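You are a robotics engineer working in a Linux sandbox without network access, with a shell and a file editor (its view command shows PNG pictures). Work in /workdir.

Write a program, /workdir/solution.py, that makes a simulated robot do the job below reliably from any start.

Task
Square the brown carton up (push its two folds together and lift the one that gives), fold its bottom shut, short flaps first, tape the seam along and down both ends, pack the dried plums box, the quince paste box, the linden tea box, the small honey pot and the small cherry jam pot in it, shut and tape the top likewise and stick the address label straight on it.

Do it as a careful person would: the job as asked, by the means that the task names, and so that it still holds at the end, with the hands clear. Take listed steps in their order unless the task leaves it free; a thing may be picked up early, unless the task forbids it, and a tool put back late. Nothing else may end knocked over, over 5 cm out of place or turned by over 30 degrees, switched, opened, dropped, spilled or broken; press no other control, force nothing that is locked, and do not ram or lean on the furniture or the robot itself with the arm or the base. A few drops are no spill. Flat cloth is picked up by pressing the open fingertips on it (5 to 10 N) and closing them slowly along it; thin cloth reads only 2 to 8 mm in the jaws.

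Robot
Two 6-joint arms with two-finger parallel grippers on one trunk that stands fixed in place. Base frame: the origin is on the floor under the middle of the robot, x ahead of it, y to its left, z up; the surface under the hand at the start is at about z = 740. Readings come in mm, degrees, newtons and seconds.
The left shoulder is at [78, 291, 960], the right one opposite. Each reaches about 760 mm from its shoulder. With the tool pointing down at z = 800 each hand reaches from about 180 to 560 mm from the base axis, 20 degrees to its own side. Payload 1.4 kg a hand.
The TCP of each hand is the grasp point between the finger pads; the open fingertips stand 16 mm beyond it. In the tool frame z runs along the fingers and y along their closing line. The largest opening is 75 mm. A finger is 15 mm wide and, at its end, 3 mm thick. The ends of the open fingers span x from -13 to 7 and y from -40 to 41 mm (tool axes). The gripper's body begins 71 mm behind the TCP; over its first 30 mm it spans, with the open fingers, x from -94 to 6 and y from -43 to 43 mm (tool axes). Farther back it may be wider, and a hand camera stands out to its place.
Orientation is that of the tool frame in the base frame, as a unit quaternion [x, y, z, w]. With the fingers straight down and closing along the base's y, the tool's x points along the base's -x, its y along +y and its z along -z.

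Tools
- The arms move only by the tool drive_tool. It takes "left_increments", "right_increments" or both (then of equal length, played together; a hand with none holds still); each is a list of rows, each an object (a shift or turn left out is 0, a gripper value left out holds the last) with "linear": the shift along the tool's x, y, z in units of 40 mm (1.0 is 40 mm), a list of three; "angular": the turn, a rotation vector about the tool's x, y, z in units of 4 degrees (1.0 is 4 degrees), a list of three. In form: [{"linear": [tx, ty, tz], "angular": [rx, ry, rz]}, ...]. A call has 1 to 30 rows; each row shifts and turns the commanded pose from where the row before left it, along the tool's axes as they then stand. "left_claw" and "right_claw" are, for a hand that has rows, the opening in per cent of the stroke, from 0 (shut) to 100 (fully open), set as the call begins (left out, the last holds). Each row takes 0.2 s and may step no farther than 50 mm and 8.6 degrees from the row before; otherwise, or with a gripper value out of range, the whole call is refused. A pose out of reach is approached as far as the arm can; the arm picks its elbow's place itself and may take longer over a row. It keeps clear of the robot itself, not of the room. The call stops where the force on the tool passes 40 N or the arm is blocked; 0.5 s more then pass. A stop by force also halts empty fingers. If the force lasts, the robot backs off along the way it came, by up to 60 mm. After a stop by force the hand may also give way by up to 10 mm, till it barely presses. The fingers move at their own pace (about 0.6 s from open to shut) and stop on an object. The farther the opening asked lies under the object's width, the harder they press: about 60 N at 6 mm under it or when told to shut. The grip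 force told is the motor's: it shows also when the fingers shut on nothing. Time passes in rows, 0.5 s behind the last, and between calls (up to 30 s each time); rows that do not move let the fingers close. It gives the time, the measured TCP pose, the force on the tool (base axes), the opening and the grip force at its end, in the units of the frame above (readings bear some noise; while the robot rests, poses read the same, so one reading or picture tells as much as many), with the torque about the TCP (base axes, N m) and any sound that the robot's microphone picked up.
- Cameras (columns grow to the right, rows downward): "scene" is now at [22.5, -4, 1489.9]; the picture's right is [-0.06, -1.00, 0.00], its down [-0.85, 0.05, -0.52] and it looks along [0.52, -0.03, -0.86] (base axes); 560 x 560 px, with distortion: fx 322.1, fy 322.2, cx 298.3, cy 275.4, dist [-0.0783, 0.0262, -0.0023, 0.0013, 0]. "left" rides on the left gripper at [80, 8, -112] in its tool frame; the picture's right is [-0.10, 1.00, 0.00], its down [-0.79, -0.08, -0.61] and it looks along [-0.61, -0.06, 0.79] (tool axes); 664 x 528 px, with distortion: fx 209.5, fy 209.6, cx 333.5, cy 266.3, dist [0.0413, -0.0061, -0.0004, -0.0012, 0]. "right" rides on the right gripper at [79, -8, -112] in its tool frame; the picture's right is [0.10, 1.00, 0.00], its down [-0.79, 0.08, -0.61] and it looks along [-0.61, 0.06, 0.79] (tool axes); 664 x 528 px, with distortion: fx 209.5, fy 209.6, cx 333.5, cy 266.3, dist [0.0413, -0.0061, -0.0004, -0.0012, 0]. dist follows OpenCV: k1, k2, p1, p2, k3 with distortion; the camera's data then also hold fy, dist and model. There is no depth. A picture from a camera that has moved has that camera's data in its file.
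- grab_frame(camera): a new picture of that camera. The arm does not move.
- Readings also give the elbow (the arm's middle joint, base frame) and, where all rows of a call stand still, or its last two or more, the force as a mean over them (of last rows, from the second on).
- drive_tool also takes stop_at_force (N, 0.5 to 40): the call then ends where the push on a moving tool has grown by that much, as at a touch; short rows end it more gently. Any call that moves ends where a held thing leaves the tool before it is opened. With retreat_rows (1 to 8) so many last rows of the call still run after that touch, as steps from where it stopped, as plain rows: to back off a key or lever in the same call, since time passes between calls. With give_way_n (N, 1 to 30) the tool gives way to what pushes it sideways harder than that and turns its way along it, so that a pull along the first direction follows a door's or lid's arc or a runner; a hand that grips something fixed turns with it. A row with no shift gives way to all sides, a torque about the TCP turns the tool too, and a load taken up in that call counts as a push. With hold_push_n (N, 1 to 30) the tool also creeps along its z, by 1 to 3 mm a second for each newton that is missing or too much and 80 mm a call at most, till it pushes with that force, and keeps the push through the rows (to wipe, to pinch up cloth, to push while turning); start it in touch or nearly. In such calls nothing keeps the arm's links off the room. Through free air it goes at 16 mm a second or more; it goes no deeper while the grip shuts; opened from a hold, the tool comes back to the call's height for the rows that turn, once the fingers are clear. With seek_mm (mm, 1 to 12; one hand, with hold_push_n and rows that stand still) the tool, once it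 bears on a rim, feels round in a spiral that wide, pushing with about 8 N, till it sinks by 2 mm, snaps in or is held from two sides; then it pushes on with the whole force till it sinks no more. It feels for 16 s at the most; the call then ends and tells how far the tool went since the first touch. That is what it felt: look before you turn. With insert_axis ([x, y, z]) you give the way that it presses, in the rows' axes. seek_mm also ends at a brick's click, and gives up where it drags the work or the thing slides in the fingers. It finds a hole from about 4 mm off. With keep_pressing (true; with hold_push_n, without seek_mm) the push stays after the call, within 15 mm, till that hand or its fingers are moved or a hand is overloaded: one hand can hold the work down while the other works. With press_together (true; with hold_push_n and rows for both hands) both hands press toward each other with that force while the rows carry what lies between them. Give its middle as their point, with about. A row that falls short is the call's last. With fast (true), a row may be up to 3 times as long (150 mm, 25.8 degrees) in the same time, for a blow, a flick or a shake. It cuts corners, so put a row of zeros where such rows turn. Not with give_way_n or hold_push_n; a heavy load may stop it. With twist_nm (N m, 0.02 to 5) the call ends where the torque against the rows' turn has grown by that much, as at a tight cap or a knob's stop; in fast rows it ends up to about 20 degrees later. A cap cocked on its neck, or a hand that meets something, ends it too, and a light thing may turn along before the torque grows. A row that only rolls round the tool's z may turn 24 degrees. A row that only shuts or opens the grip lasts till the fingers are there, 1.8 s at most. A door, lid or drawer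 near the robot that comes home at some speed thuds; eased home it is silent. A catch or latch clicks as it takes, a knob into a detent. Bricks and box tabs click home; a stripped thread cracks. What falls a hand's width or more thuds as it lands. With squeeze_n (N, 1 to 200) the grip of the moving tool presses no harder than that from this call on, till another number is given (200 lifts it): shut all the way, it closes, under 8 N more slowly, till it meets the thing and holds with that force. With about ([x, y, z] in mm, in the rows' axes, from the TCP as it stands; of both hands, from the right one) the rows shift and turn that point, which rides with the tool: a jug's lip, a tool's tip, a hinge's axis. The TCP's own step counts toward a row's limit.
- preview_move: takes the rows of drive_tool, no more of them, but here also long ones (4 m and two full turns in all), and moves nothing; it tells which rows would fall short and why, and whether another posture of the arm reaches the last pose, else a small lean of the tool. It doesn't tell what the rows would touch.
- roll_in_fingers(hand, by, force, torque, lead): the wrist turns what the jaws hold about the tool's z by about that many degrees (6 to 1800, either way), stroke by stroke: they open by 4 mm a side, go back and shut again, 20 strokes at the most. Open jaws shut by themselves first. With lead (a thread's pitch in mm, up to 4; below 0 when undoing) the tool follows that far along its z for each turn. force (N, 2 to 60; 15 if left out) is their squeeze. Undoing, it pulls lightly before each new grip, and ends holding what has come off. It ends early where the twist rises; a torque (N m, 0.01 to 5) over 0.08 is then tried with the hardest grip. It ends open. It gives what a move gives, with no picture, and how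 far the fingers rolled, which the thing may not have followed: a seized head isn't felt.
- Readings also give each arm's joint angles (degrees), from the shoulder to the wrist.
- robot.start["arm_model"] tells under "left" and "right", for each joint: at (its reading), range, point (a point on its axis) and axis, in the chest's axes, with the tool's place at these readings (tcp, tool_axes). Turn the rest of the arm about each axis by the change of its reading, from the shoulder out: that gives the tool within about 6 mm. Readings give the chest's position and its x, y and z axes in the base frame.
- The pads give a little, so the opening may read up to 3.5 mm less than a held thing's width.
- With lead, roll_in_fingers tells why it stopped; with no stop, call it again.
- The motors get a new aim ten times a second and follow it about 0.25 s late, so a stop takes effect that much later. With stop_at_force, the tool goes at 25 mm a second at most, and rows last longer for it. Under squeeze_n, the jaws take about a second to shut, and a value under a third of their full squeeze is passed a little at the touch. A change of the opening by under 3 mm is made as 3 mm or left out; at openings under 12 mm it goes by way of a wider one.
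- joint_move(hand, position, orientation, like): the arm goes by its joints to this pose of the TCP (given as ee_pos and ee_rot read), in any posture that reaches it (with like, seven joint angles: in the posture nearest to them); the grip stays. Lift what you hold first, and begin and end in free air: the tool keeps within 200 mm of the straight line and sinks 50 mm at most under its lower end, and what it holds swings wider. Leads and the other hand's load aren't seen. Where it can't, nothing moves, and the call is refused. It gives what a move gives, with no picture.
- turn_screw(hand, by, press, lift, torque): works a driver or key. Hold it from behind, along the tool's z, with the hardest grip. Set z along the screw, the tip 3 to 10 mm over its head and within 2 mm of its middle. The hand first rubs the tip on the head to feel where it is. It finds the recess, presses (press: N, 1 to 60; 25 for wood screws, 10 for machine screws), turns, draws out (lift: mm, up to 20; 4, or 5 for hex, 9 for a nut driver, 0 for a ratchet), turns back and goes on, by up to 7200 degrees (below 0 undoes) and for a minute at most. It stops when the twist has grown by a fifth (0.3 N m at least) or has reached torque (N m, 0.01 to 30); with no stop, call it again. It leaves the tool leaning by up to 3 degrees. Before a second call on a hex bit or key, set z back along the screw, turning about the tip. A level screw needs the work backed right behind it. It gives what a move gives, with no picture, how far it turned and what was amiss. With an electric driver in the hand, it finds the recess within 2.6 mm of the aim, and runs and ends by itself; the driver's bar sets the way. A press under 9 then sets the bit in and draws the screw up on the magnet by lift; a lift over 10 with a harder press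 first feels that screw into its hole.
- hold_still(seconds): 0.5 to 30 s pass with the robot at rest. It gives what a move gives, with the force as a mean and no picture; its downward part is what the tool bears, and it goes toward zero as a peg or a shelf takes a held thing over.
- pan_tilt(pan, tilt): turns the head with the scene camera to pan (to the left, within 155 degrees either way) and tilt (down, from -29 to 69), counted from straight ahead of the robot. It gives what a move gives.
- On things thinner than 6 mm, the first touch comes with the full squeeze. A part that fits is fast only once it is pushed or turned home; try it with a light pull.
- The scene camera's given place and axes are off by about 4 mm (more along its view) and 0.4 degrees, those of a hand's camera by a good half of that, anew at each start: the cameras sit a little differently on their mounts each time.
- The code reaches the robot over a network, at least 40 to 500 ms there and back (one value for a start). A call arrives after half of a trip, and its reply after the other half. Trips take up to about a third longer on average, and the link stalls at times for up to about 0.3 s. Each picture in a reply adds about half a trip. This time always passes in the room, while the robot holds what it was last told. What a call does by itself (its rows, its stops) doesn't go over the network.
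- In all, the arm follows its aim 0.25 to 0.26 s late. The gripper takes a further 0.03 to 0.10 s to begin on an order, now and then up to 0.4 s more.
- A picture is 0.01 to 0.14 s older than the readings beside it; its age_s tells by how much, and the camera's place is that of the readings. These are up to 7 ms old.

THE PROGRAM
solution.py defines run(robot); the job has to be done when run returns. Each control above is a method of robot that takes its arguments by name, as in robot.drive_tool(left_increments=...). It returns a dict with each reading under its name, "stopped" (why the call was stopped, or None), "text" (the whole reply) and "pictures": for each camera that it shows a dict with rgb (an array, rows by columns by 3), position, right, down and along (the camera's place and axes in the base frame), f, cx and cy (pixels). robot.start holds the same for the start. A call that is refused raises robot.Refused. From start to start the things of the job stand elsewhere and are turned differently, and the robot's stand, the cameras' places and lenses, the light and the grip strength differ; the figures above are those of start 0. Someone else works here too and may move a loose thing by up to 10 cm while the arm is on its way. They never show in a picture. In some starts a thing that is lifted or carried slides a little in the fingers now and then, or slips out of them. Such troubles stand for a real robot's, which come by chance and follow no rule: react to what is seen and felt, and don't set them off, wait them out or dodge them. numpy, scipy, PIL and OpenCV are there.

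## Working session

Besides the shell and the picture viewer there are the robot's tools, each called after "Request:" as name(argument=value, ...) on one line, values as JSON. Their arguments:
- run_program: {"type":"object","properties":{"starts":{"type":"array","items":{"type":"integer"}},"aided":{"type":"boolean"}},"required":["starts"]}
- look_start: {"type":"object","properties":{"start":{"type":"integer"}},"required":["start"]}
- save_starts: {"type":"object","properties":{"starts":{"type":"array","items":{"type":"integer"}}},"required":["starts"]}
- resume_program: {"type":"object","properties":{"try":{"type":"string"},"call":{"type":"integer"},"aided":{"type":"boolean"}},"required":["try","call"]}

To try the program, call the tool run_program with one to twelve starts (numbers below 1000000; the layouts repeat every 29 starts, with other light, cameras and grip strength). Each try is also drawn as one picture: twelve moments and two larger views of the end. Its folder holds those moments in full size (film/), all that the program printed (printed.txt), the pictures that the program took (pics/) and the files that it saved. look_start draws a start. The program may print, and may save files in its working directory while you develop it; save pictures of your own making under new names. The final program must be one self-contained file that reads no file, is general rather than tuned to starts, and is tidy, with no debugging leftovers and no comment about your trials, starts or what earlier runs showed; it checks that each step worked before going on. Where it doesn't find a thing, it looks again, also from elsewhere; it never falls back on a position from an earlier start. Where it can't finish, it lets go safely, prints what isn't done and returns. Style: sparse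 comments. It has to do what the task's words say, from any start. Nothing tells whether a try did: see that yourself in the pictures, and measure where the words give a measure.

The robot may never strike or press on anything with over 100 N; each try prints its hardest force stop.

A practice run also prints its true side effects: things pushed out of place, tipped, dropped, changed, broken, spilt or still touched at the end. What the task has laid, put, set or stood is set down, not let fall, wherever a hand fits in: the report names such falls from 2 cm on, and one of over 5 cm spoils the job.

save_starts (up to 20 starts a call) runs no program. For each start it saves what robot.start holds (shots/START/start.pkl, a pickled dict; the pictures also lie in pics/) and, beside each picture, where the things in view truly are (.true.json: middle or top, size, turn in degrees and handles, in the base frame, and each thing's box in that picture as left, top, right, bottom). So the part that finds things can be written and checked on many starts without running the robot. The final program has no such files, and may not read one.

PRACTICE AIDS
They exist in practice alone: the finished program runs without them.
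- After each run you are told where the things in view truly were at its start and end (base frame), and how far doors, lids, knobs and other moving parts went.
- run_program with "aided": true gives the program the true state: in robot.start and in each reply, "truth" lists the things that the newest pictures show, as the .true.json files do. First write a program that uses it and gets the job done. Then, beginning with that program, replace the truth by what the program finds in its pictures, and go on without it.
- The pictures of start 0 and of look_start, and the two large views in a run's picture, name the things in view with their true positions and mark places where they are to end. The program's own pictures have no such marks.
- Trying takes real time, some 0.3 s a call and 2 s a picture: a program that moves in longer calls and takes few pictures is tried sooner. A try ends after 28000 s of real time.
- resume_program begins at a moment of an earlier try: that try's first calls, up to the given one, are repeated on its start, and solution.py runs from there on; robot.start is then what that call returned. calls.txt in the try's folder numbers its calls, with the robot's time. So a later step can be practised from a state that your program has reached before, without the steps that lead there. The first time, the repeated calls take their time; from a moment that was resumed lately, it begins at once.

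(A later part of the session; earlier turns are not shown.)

```bash
cd /workdir; cat src/e_eyes.py
```

```text
from d_view import *


# ---------------------------------------------------------------- the things

def drum(x, y, radius, low, high):
    return [block(frame([x, y, (low + high) / 2], turn(Z, yaw)), [1.96 * radius, .53 * radius, high - low]) for yaw in range(0, 180, 30)]


class Thing:
    """Something that stands on the table. It is known by marks, blocks of one colour, and maybe by spots of another colour.
    From close by, other blocks and their colour may serve better."""

    def __init__(self, name, tint, marks, body, yaws, second=None, close=None, weight=.8, middle=(0, 0, 20)):
        self.name, self.tint, self.marks, self.body, self.yaws, self.second = name, tint, marks, body, yaws, second
        self.size, self.weight, self.middle, self.round = body[0][1] * 2, weight, np.array(middle, float), len(yaws) == 1
        self.sign, self.close = second[0] if tint == 'any' else tint, close or (tint, marks)
        self.pose, self.doubted, self.set_aside, self.origins = None, None, None, []


def packet(name, tint, length, width, height):
    body = [cuboid([-length / 2, -width / 2, 0], [length / 2, width / 2, height])]
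    ring = [[x * (length / 2 - 1), y * (width / 2 - 1), height / 2] for x, y in itertools.product(np.linspace(-1, 1, 5), repeat=2) if max(abs(x), abs(y)) == 1]
    return Thing(name, 'any', body, body, range(0, 180, 10), (tint, ring), (tint, body))


def pot(name, lid):
    ring = level(np.arange(0, 360, 20)) * 24 + Z * 40
    return Thing(name, 'white', drum(0, 0, 19, 42.5, 43.5), [cuboid([-25, -25, 0], [25, 25, 43])], [0], (lid, ring), (lid, drum(0, 0, 25.5, 33, 43)))


def all_things():
    """The goods come in the order of packing."""
    around = range(0, 360, 8)
    return (Thing('tape gun', 'red', [cuboid([-88, -10, 14.5], [40, 9, 43.5]), *drum(100, 26, 36.5, 53, 54)],
                  [cuboid([-88, -12, 14], [50, 12, 44]), cuboid([50, -24, 0], [150, 76, 56]), cuboid([150, -45, 0], [219, 5, 58])], around,
                  weight=4.5, middle=(76, 14, 34)),
            Thing('address label', 'white', [cuboid([-57, -38, 74.8], [57, 38, 75.2])],
                  [cuboid([-40, -60, 0], [86, 60, 75]), cuboid([-57, -38, 70], [0, 38, 75])], around,
                  ('slate', grid([45, 65, 75], [-50, -44, 44, 50], 73).reshape(-1, 3))),
            packet('dried plums box', 'purple', 85, 52, 36), packet('linden tea box', 'green', 75, 50, 40),
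            pot('honey pot', 'yellow'), pot('cherry jam pot', 'red'), packet('quince paste box', 'yellow', 75, 48, 28))


LEAFLET = [block(frame(axes=turn(Y, 28)) @ frame([1, 0, 149]), [2, 420, 298])]
LOOK_UP = unit([0, -.37, 1])      # the middle of what the fingers leave clear of a hand camera's picture
ATTITUDES = np.concatenate([turn(level(way), lean) @ DOWN @ turn(Z, np.arange(0, 360, 15))
                            for lean in range(0, 85, 12) for way in np.arange(0, 360, 360 / max(1, round(lean / 2.6)))])
PARKED = np.array([-60., -10, 85, 78, 90, 0])


# ---------------------------------------------------------------- looking

def diverse(postures, start, count):
    """Some of the postures that differ most, in an order that is short to go through."""
    scaled, picked = postures / [20, 20, 25, 25, 20, 50], []
    for _ in range(min(count, len(postures))):
        picked.append(np.linalg.norm(scaled[:, None] - scaled[picked], axis=-1).min(1).argmax() if picked else
                      np.abs(scaled - scaled.mean(0)).sum(1).argmin())
    while picked:
        start = postures[picked.pop(np.abs(postures[picked] - start).max(1).argmin())]
        yield start


class Eyes(Mover):
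    def __init__(self, robot):
        super().__init__(robot)
        self.greens, self.head, self.head_error, self.table, self.leaflet = {}, None, np.zeros(6), None, None
        self.scene, self.drawings = (None, None), []
        self.gun, self.label, *self.goods = all_things()
        self.base, self.opening, self.box, self.sealed = None, 2, None, False
        self.angles, self.seen = dict.fromkeys(FLAPS, 0.), dict.fromkeys(FLAPS, 0.)

    def look(self, camera='scene'):
        if camera != 'scene':
            self.wait(.5)
        elif self.scene[0] is self.reply:
            return self.scene[1]
        picture = self.robot.grab_frame(camera=camera)['pictures'][camera]
        balls = [arm.balls(arm.q)[0] for arm in self.arms.values() if arm.side != camera]
        if camera == 'scene':
            pose = nudge(camera_pose(picture), self.head_error)
        else:
            arm = self.arms[camera]
            pose, hand = arm.pose @ arm.lens, np.vstack([hand_balls(arm.width), arm.load])
            hand = hand[np.linalg.norm(hand[:, :3] - arm.lens[:3, 3], axis=1) > 70]
            balls.append(np.c_[apply(arm.pose, hand[:, :3]), hand[:, 3]])
        view = View(picture, pose, np.vstack(balls), self.greens.get(camera))
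        self.greens[camera] = view.green
        for points in self.drawings if camera == 'scene' else ():
            view.fill(view.clear, points, 0)
        if camera == 'scene':
            self.scene = self.reply, view
        return view

    def seek(self, name, finder, hands=True):
        """Hands pictures to the finder until it finds something: with the head turned this way and that, then from the hands."""
        for pan, tilt in (0, 56), (14, 52), (-14, 60):
            if (pan, tilt) != self.head:
                self.take(self.robot.pan_tilt(pan=pan, tilt=tilt))
                self.head = pan, tilt
            found = finder(self.look())
            if found is not None:
                return found
        for y in (400, -400, 150, -150) if hands else ():
            arm = self.left if y > 0 else self.right
            for q in diverse(self.outlooks(arm, [self.table[0][0, 3] - 120, y, TABLE], 330, 450), arm.aim, 2):
                self.travel(arm, q)
                found = finder(self.look(arm.side))
                if found is not None:
                    return found
        raise Trouble('%s is not in view' % name)

    def park(self, *arms):
        for arm in arms or sorted(self.arms.values(), key=lambda arm: -arm.goal[2, 3]):
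            if np.abs(arm.aim - PARKED).max() > 3:
                self.travel(arm, PARKED, pace=8)

    def outlooks(self, arm, target, near=260, far=400, scatter=(30, 50, 0)):
        """Joint angles from which the hand's camera has a clear look at a place."""
        axes = ATTITUDES[ATTITUDES[:, 2, 2] < -.5]
        axes = axes[self.dice.integers(len(axes), size=3000)]
        sight = axes @ arm.lens[:3, :3] @ LOOK_UP
        eyes = target + self.dice.normal(size=(3000, 3)) * scatter - sight * self.dice.uniform(near, far, (3000, 1))
        q, reach = arm.joints(tip_at(eyes, axes, arm.lens[:3, 3]))
        q = q[(reach > 8) & (sight[:, 2] < -.65)][:500]
        return q[self.room(arm, q, 35) > 0] if len(q) else q

    def find_flat(self, view):
        found = []
        for _, middle, _ in patches(view, 'card', 50000, TABLE + 8, self.tabletop(view)):
            _, *guess = search(view, FLAT_FOOT, 'card', middle, 100, 12.5, range(0, 180, 4))
            for yaw in 0, 180:
                values, share = fit([view], lambda v: moved(stand(*v), FLAT), np.add(guess, [0, 0, yaw]), [30, 30, 10], 'card', (8, 5, 3, 2))
                slots = apply(stand(*values), grid([-110, -95, -80, -65, 65, 80, 95, 110], 35 + np.arange(-9, 10), 12))
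                light = np.nanmean(view.at(view.colour, slots)[..., 2], 0)
                found.append((share + np.median(light) - light[5:-5].min(), stand(*values)))
        score, pose = max(found, key=lambda f: f[0], default=(0, None))
        return pose if score > .6 else None

    def tabletop(self, view, margin=0):
        return view.cover([(self.table[0], self.table[1] + [margin, margin, 0])])

    def find_table(self, view):
        spots = grid(np.arange(100, 1200, 5), np.arange(-900, 900, 5), TABLE)
        top = (view.at(view.tint('table') * view.clear, spots, 0) > .5).astype(np.uint8)
        top = cv2.morphologyEx(top, cv2.MORPH_OPEN, np.ones((13, 13)))
        parts = ndimage.label(top)[0]
        points = spots[(np.bincount(parts.ravel())[parts] > 1500) & (top > 0)][:, :2]
        if len(points) < 8000:
            return None
        middle, size, yaw = cv2.minAreaRect(points.astype(np.float32))
        size = size if abs(wrap(yaw, 180)) < 45 else size[::-1]
        self.table = block(stand(*middle, wrap(yaw, 90)), [*size, 1])
        self.blocks['table'] = [block(self.table[0] @ frame(-Z * 50), [*size, 100])]
        return True

    def find_leaflet(self, view):
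        lower = [(LEAFLET[0][0] @ frame([0, 0, -99]), np.array([1, 210, 50]))]
        middle = apply(self.table[0], [80, 0, 0])[:2]
        _, *guess = max(search(view, lower, 'paper', middle + [0, y], 140, 14, range(-24, 25, 4), 'table') for y in (-140, 140))
        values, share = fit([view], lambda v: moved(stand(*v), LEAFLET), guess, [10, 10, 3], 'paper', (4, 3, 2))
        if share < .25:
            return None
        self.leaflet = stand(*values)
        self.blocks['leaflet'] = moved(self.leaflet, [(LEAFLET[0][0] @ frame([30, 0, 0]), LEAFLET[0][1] + [30, 0, 0])])
        return True

    def find_drawings(self, view):
        """The leaflet's brown drawings would be taken for card."""
        spots = apply(self.leaflet @ LEAFLET[0][0], grid(0, np.arange(-220, 221, 3), np.arange(-140, 160, 3)))
        parts, count = ndimage.label(ndimage.binary_dilation(view.at(view.tint('card'), spots, 0) > .3, iterations=2))
        self.drawings = [spots[parts == i + 1] for i in range(count)]

    def match(self, view, thing, middle, spread):
        """How well the thing matches the view at the best pose near a place, and that pose."""
        def second(pose):
            return view.at(view.tint(thing.second[0]), apply(pose, thing.second[1]), 0).mean() if thing.second else 1

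        score, *guess = search(view, thing.marks, thing.tint, middle, spread, max(3, spread / 5), thing.yaws)
        values, share = fit([view], lambda v: moved(stand(*v), thing.marks), guess, [6, 6, 6], thing.tint, (4, 3, 2), step=5)
        pose = max((stand(*values) @ frame(axes=turn(Z, yaw)) for yaw in (0, 180)), key=second)
        score = search(view, thing.marks, thing.tint, pose[:2, 3], 0, 1, [spot(pose)[2]])[0]
        return (score + share) / 2 * min(1, second(pose) * 4), pose

    def find(self, view, thing):
        """The thing's pose, near its last place or anywhere on the table."""
        if thing.pose is not None:
            score, pose = self.match(view, thing, thing.pose[:2, 3], 15)
            if score > .55:
                return pose
        taken = [b for name, blocks in self.blocks.items() if name not in (thing.name, 'table', 'leaflet', 'things') for b in blocks]
        region = self.tabletop(view, 20) * (1 - view.cover(moved(self.leaflet, LEAFLET)))
        area = thing.marks[0][1][:2].prod() * 4 * (3 if thing.round else 1)
        height = TABLE + thing.marks[0][0][2, 3] + thing.marks[0][1][2] / 2
        tries = [self.match(view, thing, middle, 90 if thing is self.gun else 20)
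                 for size, middle, _ in patches(view, thing.sign, area * .3, height, region)[:9] if size < area * 5]
        tries = [(score, pose) for score, pose in tries if all(box_distance(np.r_[apply(pose, thing.middle), 0], *b) > 0 for b in taken)]
        score, pose = max(tries, key=lambda t: t[0], default=(0, None))
        return pose if score > .45 else None

    def place(self, thing, pose):
        thing.pose = pose
        self.blocks[thing.name] = [] if pose is None else moved(pose, thing.body)

    def see(self, *things):
        """Brings the places of things up to date, from one picture where it can."""
        self.park()
        view = self.look()
        for thing in things:
            pose = self.find(view, thing)
            self.place(thing, self.seek('the ' + thing.name, lambda other: self.find(other, thing)) if pose is None else pose)

    def confirm(self, arm, thing):
        """A last look with the hand that is about to take the thing."""
        view, here, (tint, shape), turns = self.look(arm.side), spot(thing.pose), thing.close, .1 if thing.round else 6
        low = thing is self.gun and view.pose[2, 3] < TABLE + 120
        shape = shape[:1] if low else shape      # the gun's hub does not show from low down
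        _, *guess = search(view, shape, tint, here[:2], 15, 3, here[2] + np.array([-turns, 0, turns]))
        values, share = fit([view], lambda v: moved(stand(*v), shape), [*guess, TABLE], [6, 6, turns, 2.5], tint, (10, 6, 4, 4), near=4 if low else 1.5, step=4)
        if share > (.35 if thing.round else .55):
            self.place(thing, stand(*values))
        elif thing.doubted is None or np.linalg.norm(thing.doubted - thing.pose[:2, 3]) > 10:
            thing.doubted = thing.pose[:2, 3]
            raise Trouble('the %s is not where it was' % thing.name)

    def locate(self, model, guesses, spread, tint='card'):
        """The values of a model of the carton, x, y and yaw first, that fit the picture best. The first guess is the likeliest."""
        def refine(view, values):
            for inner, reaches in (False, (12, 8, 5)), (True, (5, 3, 2)):
                values, share = fit([view], model, values, spread, tint, reaches, inner=inner, worth=80)
            return misses(view, model(values), tint), share, values

        def finder(view):
            for middle, turns in [(guesses[0][:2], 42)] + [(patch[1], 91) for patch in patches(view, tint, 15000, TABLE + 40, self.tabletop(view, 100))[:1]]:
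                fits = []
                for guess in np.array(guesses, float):
                    found = refine(view, guess)
                    if found[1] < .75:
                        shape = moved(inverse(stand(*guess[:3])), model(guess))
                        _, *place = search(view, shape, tint, np.array(middle), 132, 12, guess[2] + np.arange(-turns, turns + 1, 7))
                        found = max(found, refine(view, np.r_[place, guess[3:]]), key=lambda f: f[1])
                    if found[1] > .55 and box_distance(np.r_[found[2][:2], TABLE, 0], *self.table) < 20:
                        fits.append((found[0] + 6 * bool(fits), found[2]))
                if fits:
                    return min(fits, key=lambda f: f[0])[1]

        self.park()
        return self.seek('the carton', finder, hands=False)

    def see_tube(self):
        """The lying carton: where its lower wall is, and how far it is open."""
        guesses = [[*spot(self.base), angle] for angle in sorted({self.opening, 3, 25, 50, 90}, key=lambda a: abs(a - self.opening))]
        *place, self.opening = self.locate(lambda v: tube(stand(*v[:3]), v[3]), guesses, [20, 20, 8, 12])
        self.base = stand(*place)
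        if self.opening < 8:
            self.base, self.opening = self.seek('the flat carton', self.find_flat) @ LOWER_WALL, 2
        self.blocks['carton'] = tube(self.base, self.opening)

    def see_box(self):
        """The standing carton and its flaps; one that was to be folded may have stayed as it was."""
        def model(values):
            box = stand(*values[:3], height)
            box[:3, 1] += box[:3, 0] * np.radians(values[3])
            if self.sealed:
                return solid(box)
            return panels(box, dict(zip(FLAPS, values[4:]))) + [block(box @ frame(-Z * 49), [226, 156, 6])] * int(height < ON_FLAPS)

        def likely(flap):
            meant, others = self.angles[flap], [self.seen[flap]] + [38] * int(flap in LONG_FLAPS and self.angles[flap] > 8)
            return [meant] + [angle for angle in others if abs(angle - meant) > 11 and not self.sealed]

        height, guesses = self.box[2, 3], itertools.product(*map(likely, FLAPS))
        values = self.locate(model, [[*spot(self.box), 0, *angles] for angles in guesses], [20, 20, 8, 1.5, 10, 10, 10, 10])
        self.seen = dict(zip(FLAPS, values[4:]))
        self.note(stand(*values[:3], height), {flap: angle for flap, angle in self.seen.items() if abs(angle - self.angles[flap]) > 4})

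    def tape_cover(self):
        """How much of the seam, and of the upper part of the nearer end, shows the tape's stronger colour."""
        view, across = self.look(), [-50, -40, 40, 50, -7, 7]
        end = np.sign(self.box[:3, 0] @ (view.pose - self.box)[:3, 3]) * OUTSIDE[0]
        spots = grid(np.linspace(-102, 102, 15), across, OUTSIDE[2])
        if apply(inverse(self.box), view.pose[:3, 3])[0] / end > 2:
            spots = np.vstack([spots, grid(end, across, OUTSIDE[2] - np.arange(12, 37, 8)).swapaxes(0, 1)])
        strength = view.at(view.colour, apply(self.box, spots)) @ [1, -1, 0]
        return np.mean(strength[:, 4:].min(1) > np.median(strength[:, :4]) + .2)

    def note(self, box, angles=()):
        self.box = box
        self.angles.update(angles)
        self.blocks['carton'] = solid(box, FLAP * np.cos(np.radians(np.clip(min(self.angles.values()), 0, 90))))

    def calibrate(self, views, readings, flat):
        """Fits the arms' and cameras' errors to views of the flat carton: the scene camera's, then each hand's at its joint readings."""
        arms = list(self.arms.values())
        lenses, head = [arm.lens for arm in arms], views[0].pose

        def cameras(values):
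            self.head_error, poses = values[3:9], [nudge(head, values[3:9])]
            for arm, lens, (offset, mount, base) in zip(arms, lenses, values[9:].reshape(2, 3, 6)):
                arm.offset, arm.lens = offset, lens @ nudge(np.eye(4), mount)
                place, astray = arm.nominal([[5, 20, 100, 60, 90, 5] + offset * k for k in (0, 1)])[:, :3, 3]
                arm.base = nudge(frame(place), base) @ frame(-astray)
                poses += list(arm.forward(readings[arm] + arm.slack(readings[arm])) @ arm.lens)
            return poses

        spread = np.r_[20, 20, 5, 4, 4, 5, .4, .4, .4, np.tile([.5, .8, .6, 3.5, 2, 4, 2.5, 2.5, 3, .25, .25, .25, 3, 3, 3, .25, .8, .3], 2)]
        values, share = fit(views, lambda v: moved(stand(*v[:3]), FLAT), np.r_[spot(flat), np.zeros(42)], spread, 'card',
                            (45, 30, 20, 12, 8, 5, 4, 3), cameras, worth=25, step=12)
        cameras(values if share > .6 else values * 0)
        for arm in arms:
            arm.aim = arm.q
        return stand(*values[:3]) if share > .6 else None

    def survey(self):
        """Finds the table and calibrates on the flat carton."""
        self.blocks['things'] = [cuboid([150, -700, TABLE], [900, 700, TABLE + 80])]
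        self.blocks['leaflet'] = [block(frame([560, 0, TABLE], turn(Y, 35)) @ frame([50, 0, 170]), [100, 900, 340])]
        self.park()
        self.seek('the table', lambda view: self.find_table(view) and self.find_leaflet(view), hands=False)
        for _ in range(3):
            flat, views, readings = self.seek('the flat carton', self.find_flat, hands=False), [], {}
            for arm in self.arms.values():
                for q in diverse(self.outlooks(arm, flat[:3, 3]), arm.aim, 9):
                    self.travel(arm, q, pace=8)
                    views.append(self.look(arm.side))
                    readings.setdefault(arm, []).append(arm.read_q)
                self.park(arm)
            views.insert(0, self.look())
            again = self.find_flat(views[0])
            if again is not None and np.abs(gap(flat, again)).max() < 5:
                flat = self.calibrate(views, {arm: np.array(q) for arm, q in readings.items()}, again)
                if flat is not None:
                    self.find_drawings(views[0])
                    self.base = flat @ LOWER_WALL
                    self.blocks['carton'] = tube(self.base, self.opening)
                    self.see(self.gun, self.label, *sorted(self.goods, key=lambda thing: thing.round))
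                    del self.blocks['things']
                    return True
        raise Trouble('the cameras do not agree on the flat carton')
```

```bash
cd /workdir; cat src/g_hands.py
```

```text
from f_plan import *


# ---------------------------------------------------------------- taking, putting and sliding things

STAND_OFF, PINCH_WIDTH = 55, 46
LANE = {'left': 310, 'right': 370}      # things keep so far from the middle, out of the carton's way
KNUCKLE = np.array([-7, 0, -3])      # the middle of the closed fingers, a little up from their tip
TAPING_GRASP = frame([25, 0, 27], turn(Y, -17) @ DOWN @ turn(Z, 180))


def grasps(thing):
    """Tool poses in the thing's frame, and their costs."""
    if thing.weight > 2:
        along, lean = ways((12, 4, -4, -12), (35, 28, 42, 50, 20, 12, 4))
        return np.r_[frame(xyz(along, 0, 26), turn(Y, -lean) @ DOWN), [TAPING_GRASP]], np.r_[np.abs(along - 12) * .3 + np.abs(lean - 35) * .1, 2]
    yaw, lean, sway, twist, short = ways(range(0, 360, 15 if thing.round else 180), range(0, 51, 10), (0, -8, 8, -16, 16),
                                         *[[0], [0]] if thing.round else [(0, -12, 12, -24, 24), (0, 14)])
    poses = tip_at(Z * (thing.size[2] - 6) - level(yaw) * short[:, None], turn(Z, yaw + twist) @ turn(Y, -lean) @ turn(X, sway) @ DOWN, [-3, 0, 3])
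    clear = (poses[:, 2] @ ways([6], (-40, 40), [15], [1])).min(1) > 4
    return poses[clear], (np.abs(lean - 10) * .08 + np.abs(sway) * .4 + np.abs(twist) * .35 + short * .2)[clear]


def shoves(thing):
    """Pushes on its sides: the frame where the fingers bear, x pointing in, and the poses that the thing goes through."""
    for yaw, aside, count in itertools.product(range(0, 360, 30 if thing.round else 90), [0] if thing.round else (0, -.35, .35, -.7, .7), (7, 11, 15)):
        half = thing.size if yaw % 180 == 0 else thing.size[[1, 0, 2]]
        bearing, spin = frame(axes=turn(Z, yaw)) @ frame(half * [-.5, aside / 2, 1]), -aside * half[1] / 2 / 25 ** 2
        step = stand(*np.r_[level(yaw)[:2], np.degrees(spin)] * 4.5 / (1 + (spin * 25) ** 2), 0)
        yield bearing, np.array([thing.pose @ np.linalg.matrix_power(step, k) for k in range(count)])


def end_pinches():
    """Of a long flap, in its frame."""
    end, slant, flip, radius = ways((-1, 1), range(40, 111, 10), (0, 180), (58, 46))
    return frame(xyz(97 * end, 0, radius), turn(Y, slant * end) @ DOWN @ turn(Z, flip))


def pinches(angles):
    """Of a long flap from above, and by its ends where the short flaps are out of the way."""
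    along, slant, flip = ways((0, -25, 25, -50, 50), range(-45, 46, 15), (0, 180))
    tops = frame(xyz(along, 0, 50), turn(Y, slant) @ DOWN @ turn(Z, flip))
    return np.r_[tops, end_pinches()] if min(angles[flap] for flap in SHORT_FLAPS) > 55 else tops


def pressing(leans):
    """Tool axes that set the end of the fingers, which grips, on a level face."""
    yaw, lean, sway = ways(range(0, 360, 15), leans, (0, -12, 12))
    return turn(Z, yaw) @ turn(Y, -lean) @ turn(X, sway) @ DOWN, np.abs(lean) * .05 + np.abs(sway) * .15


def enough(room, what):
    if room < 0:
        raise NoRoom('there is no room to ' + what)


class Hands(Planner):
    def __init__(self, robot):
        super().__init__(robot)
        self.reserved = []

    def arm_for(self, thing):
        return self.right if thing.round or thing is self.gun else self.left

    def reach(self, arm, pose, opening, mm=STAND_OFF, thing=None):
        """To a pose along the fingers; where it is a thing's, after a last look at that."""
        self.grip(arm, opening, squeeze_n=200)
        self.come(arm, back(pose, mm))
        if thing:
            grasp = inverse(thing.pose) @ pose
            self.confirm(arm, thing)
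            pose = thing.pose @ grasp
            self.slide(arm, back(pose, mm * .6))
        self.slide(arm, pose, mm=8)
        self.settle(arm)
        if thing and (pose - arm.pose)[:3, 3] @ pose[:3, 2] > 6:
            raise Trouble('something is in the way of the fingers')
        return pose

    def release(self, arm, opening, mm=STAND_OFF):
        self.grip(arm, opening, squeeze_n=200)
        arm.hold(None)
        self.slide(arm, back(arm.goal, mm))

    def lean_on(self, arm, first, last):
        """Changes the force with which the hand presses down, where it is."""
        self.push((arm, [arm.goal] * 4, np.outer(np.linspace(first, last, 5)[1:], -Z)))

    def plan_taking(self, thing, poses, tools, cost=0., ignore=()):
        """With one and the same of the tool poses, at one pose of the thing or at several."""
        body = [(pose, half - 10 * (thing is self.gun)) for pose, half in thing.body]      # the grasps of the gun are known to fit it
        stages = [(lifted(back(pose @ tools, behind), up), [] if up else moved(pose, body))
                  for pose in np.reshape(poses, (-1, 4, 4)) for behind, up in ((STAND_OFF, 0), (0, 0), (0, 45))]
        return self.pick(self.arm_for(thing), stages, cost, (thing.name, *ignore), excuse=35, width=75 - 19 * (thing is self.gun),
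                         jump=100 if len(stages) == 3 else 360, load=NO_LOAD)

    def choose_grasp(self, thing, tools, cost=0.):
        room, way = self.plan_taking(thing, thing.pose, tools, cost)
        enough(room, 'take the ' + thing.name)
        return tools[way]

    def take_up(self, thing, grasp):
        arm, gun = self.arm_for(thing), thing is self.gun
        pose = self.reach(arm, thing.pose @ grasp, 56 if gun else 75, thing=thing)
        thing.origins.append(thing.pose)
        self.grip(arm, 0, squeeze_n=200 if gun else 15)
        arm.hold(thing, grasp)
        self.place(thing, None)
        self.check_held(arm, pose @ inverse(grasp))
        self.slide(arm, lifted(pose, 15), mm=4)
        self.slide(arm, lifted(pose, 45))
        self.check_held(arm, pose @ inverse(grasp))

    def check_held(self, arm, last=None):
        thing = arm.thing
        askew = np.abs(arm.grasp[:3, 1]) @ [0 if thing.round else 32, 0, 16]
        if not -7 < arm.width - thing.size[1] < 5 + askew:
            self.place(thing, stand(*spot(arm.pose @ inverse(arm.grasp) if last is None else last)))
            arm.hold(None)
            raise Trouble('the %s is not in the hand' % thing.name)

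    def put_down(self, arm, pose):
        thing, tool = arm.thing, pose @ arm.grasp
        self.come(arm, lifted(tool, 40))
        self.check_held(arm)
        self.slide(arm, lifted(tool, 8), lifted(tool, -2), mm=5)
        if thing is self.gun:
            self.grip(arm, 0, squeeze_n=8)      # so that it can turn in the fingers and lie flat
        arm.weight, arm.bias = 0, np.zeros(6)
        self.push((arm, [tool] * 3), regardless=True)
        self.place(thing, pose)
        self.release(arm, min(75, arm.width + 24))

    def free_site(self, thing, places, cost, needs, ignore=()):
        """A place where the thing can be set down and taken with each of some sets of grasps."""
        def judge(pose):
            return min(self.plan_taking(thing, pose, tools, ignore=ignore)[0] for tools in needs)

        arm = self.arm_for(thing)
        for tools, error in itertools.product(needs, ([10, -6, 5], [10, -6, -5], [-10, 6, 0])):
            if tools.ndim == 2:
                fits = np.minimum(*[arm.joints(lifted(stand(*(places + error).T) @ tools, mm))[1] for mm in (0, 45)]) > 4
                places, cost = places[fits], cost[fits]
        among = self.gauge(thing.body, (thing.name, *ignore), 99, self.reserved)
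        upon = self.gauge(thing.body[int(thing is self.gun):], list(self.blocks), 0)      # the gun's handle may overhang
        room, pose = self.site(lambda some: np.minimum(among(some), upon(some) - 6), places, cost, judge, 100)
        enough(room, 'set the %s down' % thing.name)
        return pose

    def drag(self, arms, places, height, holds, near=(), ignore=('carton',), pull=4., above=30.):
        """Slides something along places, or as far as the hands can, with their tips pressing on it at one of the sets of points."""
        axes, cost = pressing((-12, 0, 12, 24, 32))
        best = (-99,)
        for share, hold in itertools.product((1, .6, .35), holds):
            poses = stand(*places[:max(2, int(len(places) * share))].T, height)
            points = (poses[:, :3, :3] @ np.transpose(hold)).transpose(2, 0, 1) + poses[:, :3, 3]
            points = points[np.argsort(-points[..., 1].mean(1))]
            keys = [(0, above)] + [(k, 0) for k in np.linspace(0, len(poses) - 1, 7).astype(int)]
            nears = [moved(poses[k], near) + [screen(points[:, k].mean(0), points[0, k] - points[-1, k])] * (len(arms) - 1) for k, _ in keys]
            picks = [self.pick(arm, [(tip_at(own[k] + Z * up, axes), blocks) for (k, up), blocks in zip(keys, nears)], cost, ignore, press=7)
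                     for arm, own in zip(arms, points)]
            best = max(best, (min(picks)[0] + share * 4, points, [axes[way] for _, way in picks]), key=lambda b: b[0])
            if min(picks)[0] >= GOOD - 2:
                break
        enough(best[0] - 4, 'slide the ' + ignore[0])
        paths = [(arm, tip_at(own, way)) for arm, own, way in zip(arms, *best[1:])]
        for arm, path in paths:
            self.grip(arm, 0)
            self.come(arm, lifted(path[0], above))
        self.push(*[(arm, line(arm.goal, lifted(path[0], above / 3), 6)) for arm, path in paths])
        for arm in arms:
            self.settle(arm, times=2)
        self.push(*[(arm, line(arm.goal, path[0], 3)) for arm, path in paths])
        self.push(*[(arm, [path[0]] * 3, np.outer([2, 5, 7], -Z)) for arm, path in paths])
        moves = []
        for arm, path in paths:
            ahead = np.gradient(path[:, :3, 3], axis=0)
            moves.append((arm, path, ahead / (np.linalg.norm(ahead, axis=1, keepdims=True) + .5) * pull - Z * 7))
        self.push(*moves)
        self.push(*[(arm, [path[-1]] * 3, np.outer([5, 2, 0], -Z)) for arm, path in paths])
        self.push(*[(arm, line(path[-1], lifted(path[-1], above))) for arm, path in paths])
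        return stand(*places[len(paths[0][1]) - 1])

    def coax(self, thing):
        """Slides a thing that the fingers cannot get round to where they can, if there is such a place."""
        def judge(pose):
            if leeway(np.linspace(here, spot(pose), 12)).min() < min(leeway(here)[0] - 3, 6):
                return -10
            return min(self.plan_taking(thing, frame(short * (thing.pose - pose)[:3, 3]) @ pose, grasps(thing)[0])[0] for short in (0, .3))

        arm, here, leeway = self.arm_for(thing), spot(thing.pose), self.gauge(thing.body, [thing.name], -10)
        room, goal = self.site(leeway, *around(here, (120, 120, 0)), judge, 80)
        if room >= 0 and not np.allclose(spot(goal)[:2], here[:2]) and not self.setbacks % 2:
            step, holds = (spot(goal) - here) * [1, 1, 0], [[(x, 0, 0)] for x in ([0] if thing.round else (0, 18, -18))]
            with suppress(NoRoom):
                self.place(thing, self.drag([arm], np.linspace(here, here + step + unit(step) * 10, 16), TABLE + thing.size[2], holds, ignore=[thing.name]))
                return True
        return self.shove(thing, leeway)

    def shove(self, thing, leeway):
        """Pushes or hooks a thing with the side of the closed fingers."""
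        def keys(bearing, poses):
            return [(poses[k] @ bearing @ frame([-11 - off, 0, up]), poses[k]) for k, off, up in ((0, 12, 30), (0, 12, 0), (len(poses) // 2, 0, 0), (-1, 0, 0), (-1, 8, 30))]

        arm, tools, best = self.arm_for(thing), grasps(thing)[0], (self.plan_taking(thing, thing.pose, grasps(thing)[0])[0] + 2,)
        for bearing, poses in shoves(thing):
            if leeway(spot(poses[0]))[0] - 3 > leeway([spot(pose) for pose in poses]).min() < 6:
                continue
            gain = np.mean([self.plan_taking(thing, pose, tools)[0] for pose in poses[[-1, -3]]]) - len(poses) * .1
            if gain > best[0]:
                x, y, z = ((poses[0] @ bearing)[:3, 0] @ ATTITUDES).T
                slope = np.degrees(np.arcsin(-z)) + 17 * np.abs(y) + 35 * np.maximum(-x, 0)
                usable = (slope < 50) & (ATTITUDES[:, 2, 2] < -.45)
                axes, slope = ATTITUDES[usable], slope[usable]
                stages = [(tip_at(key[:3, 3], axes, KNUCKLE), moved(pose, thing.body)) for key, pose in keys(bearing, poses)]
                room, way = self.pick(arm, stages, np.maximum(slope - 20, 0) * .1, [thing.name], excuse=45)
                if room > 3 and min(gain, room + 4) > best[0]:
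                    best = min(gain, room + 4), [stage[0][way] for stage in stages], tip_at((poses @ bearing @ frame(-X * 11))[:, :3, 3], axes[way], KNUCKLE), poses[-1]
        if len(best) == 1:
            return False
        _, (above, beside, *_, away), path, pose = best
        self.grip(arm, 0)
        self.come(arm, above)
        self.slide(arm, beside, mm=6)
        self.settle(arm)
        self.slide(arm, *path, mm=4)
        self.place(thing, pose)
        self.slide(arm, away)
        return True

    def pinch(self, arm, pose):
        self.reach(arm, pose, PINCH_WIDTH, 50)
        if not 1.2 < self.grip(arm, 0) < 7:
            raise Trouble('the fingers have missed the flap')

    def plan_pinch(self, arm, flap, keys, grips, cost, press=0, angles=()):
        """A pinch that holds through keys (the carton's pose, the flap's angle), with the way to it and from it."""
        keys = [(*keys[0], 50, 36), (*keys[0], 0, 32)] + [(*key, 0, 3) for key in keys[1:-1]] + [(*keys[-1], 0, 30), (*keys[-1], 50, 30)]
        stages = [(back(flap_frame(box, flap, angle) @ grips, mm), panels(box, {**self.angles, **dict(angles), flap: angle})) for box, angle, mm, _ in keys]
        room, way = self.pick(arm, stages, cost, width=[key[3] for key in keys], press=press)
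        return room, grips[way]

    def carry(self, places):
        """Slides the open carton along places, or as far as a hand can, by one of its long flaps."""
        grips, best = pinches(self.angles), (-99,)
        for share, flap, arm in itertools.product((1, .6, .35), LONG_FLAPS[::-1], self.arms.values()):
            boxes = stand(*places[:max(2, int(len(places) * share))].T, self.box[2, 3])
            room, grip = self.plan_pinch(arm, flap, [(boxes[k], self.angles[flap]) for k in (0, len(boxes) // 2, -1)], grips, np.abs(grips[:, 0, 3]) * .03)
            best = max(best, (room + share * 4, arm, flap_frame(boxes, flap, self.angles[flap]) @ grip, boxes[-1]), key=lambda b: b[0])
            if room >= GOOD - 2:
                break
        room, arm, path, box = best
        enough(room - 4, 'move the carton')
        self.pinch(arm, path[0])
        self.push((arm, [*lifted(path, 2), path[-1]]))
        self.note(box)
        self.settle(arm, times=2)
        self.release(arm, PINCH_WIDTH, 50)

    def ready(self, plan, wish, reach=(150, 180, 30), wanted=9):
        """Moves the standing carton till the plan has room, and gives the plan's details."""
        height, overhang = self.box[2, 3] - TABLE, (4, 10) if self.box[2, 3] == ON_FLAPS else (15, 30)      # at rest and on its way
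        leeway = self.gauge(FOOT, ['carton'], overhang[0], self.reserved)
        for least in np.minimum([9, 5, 3, 3, -99], wanted):
            room, *details = plan(self.box)
            fit = min(room, leeway(spot(self.box))[0] + 12)
            if fit >= least:
                break
            better, goal = self.site(leeway, *around(wish, reach), lambda pose: plan(lifted(pose, height))[0])
            if better < max(fit + 2, 0):
                break
            places = self.way(self.gauge(FOOT, ['carton'], overhang[1]), self.box, goal)
            if self.sealed:
                pairs = [[(x, y, 0), (-x, -y, 0)] for x, y in ((90, 0), (85, 45), (85, -45))]
                body = [cuboid(-OUTSIDE - Z * OUTSIDE, OUTSIDE * [1, 1, 0])]
                self.note(lifted(self.drag([self.left, self.right], places, self.box[2, 3] + OUTSIDE[2], pairs, body), height))
            else:
                self.carry(places)
            self.see_box()
        enough(room, 'work on the carton')
        return details
```

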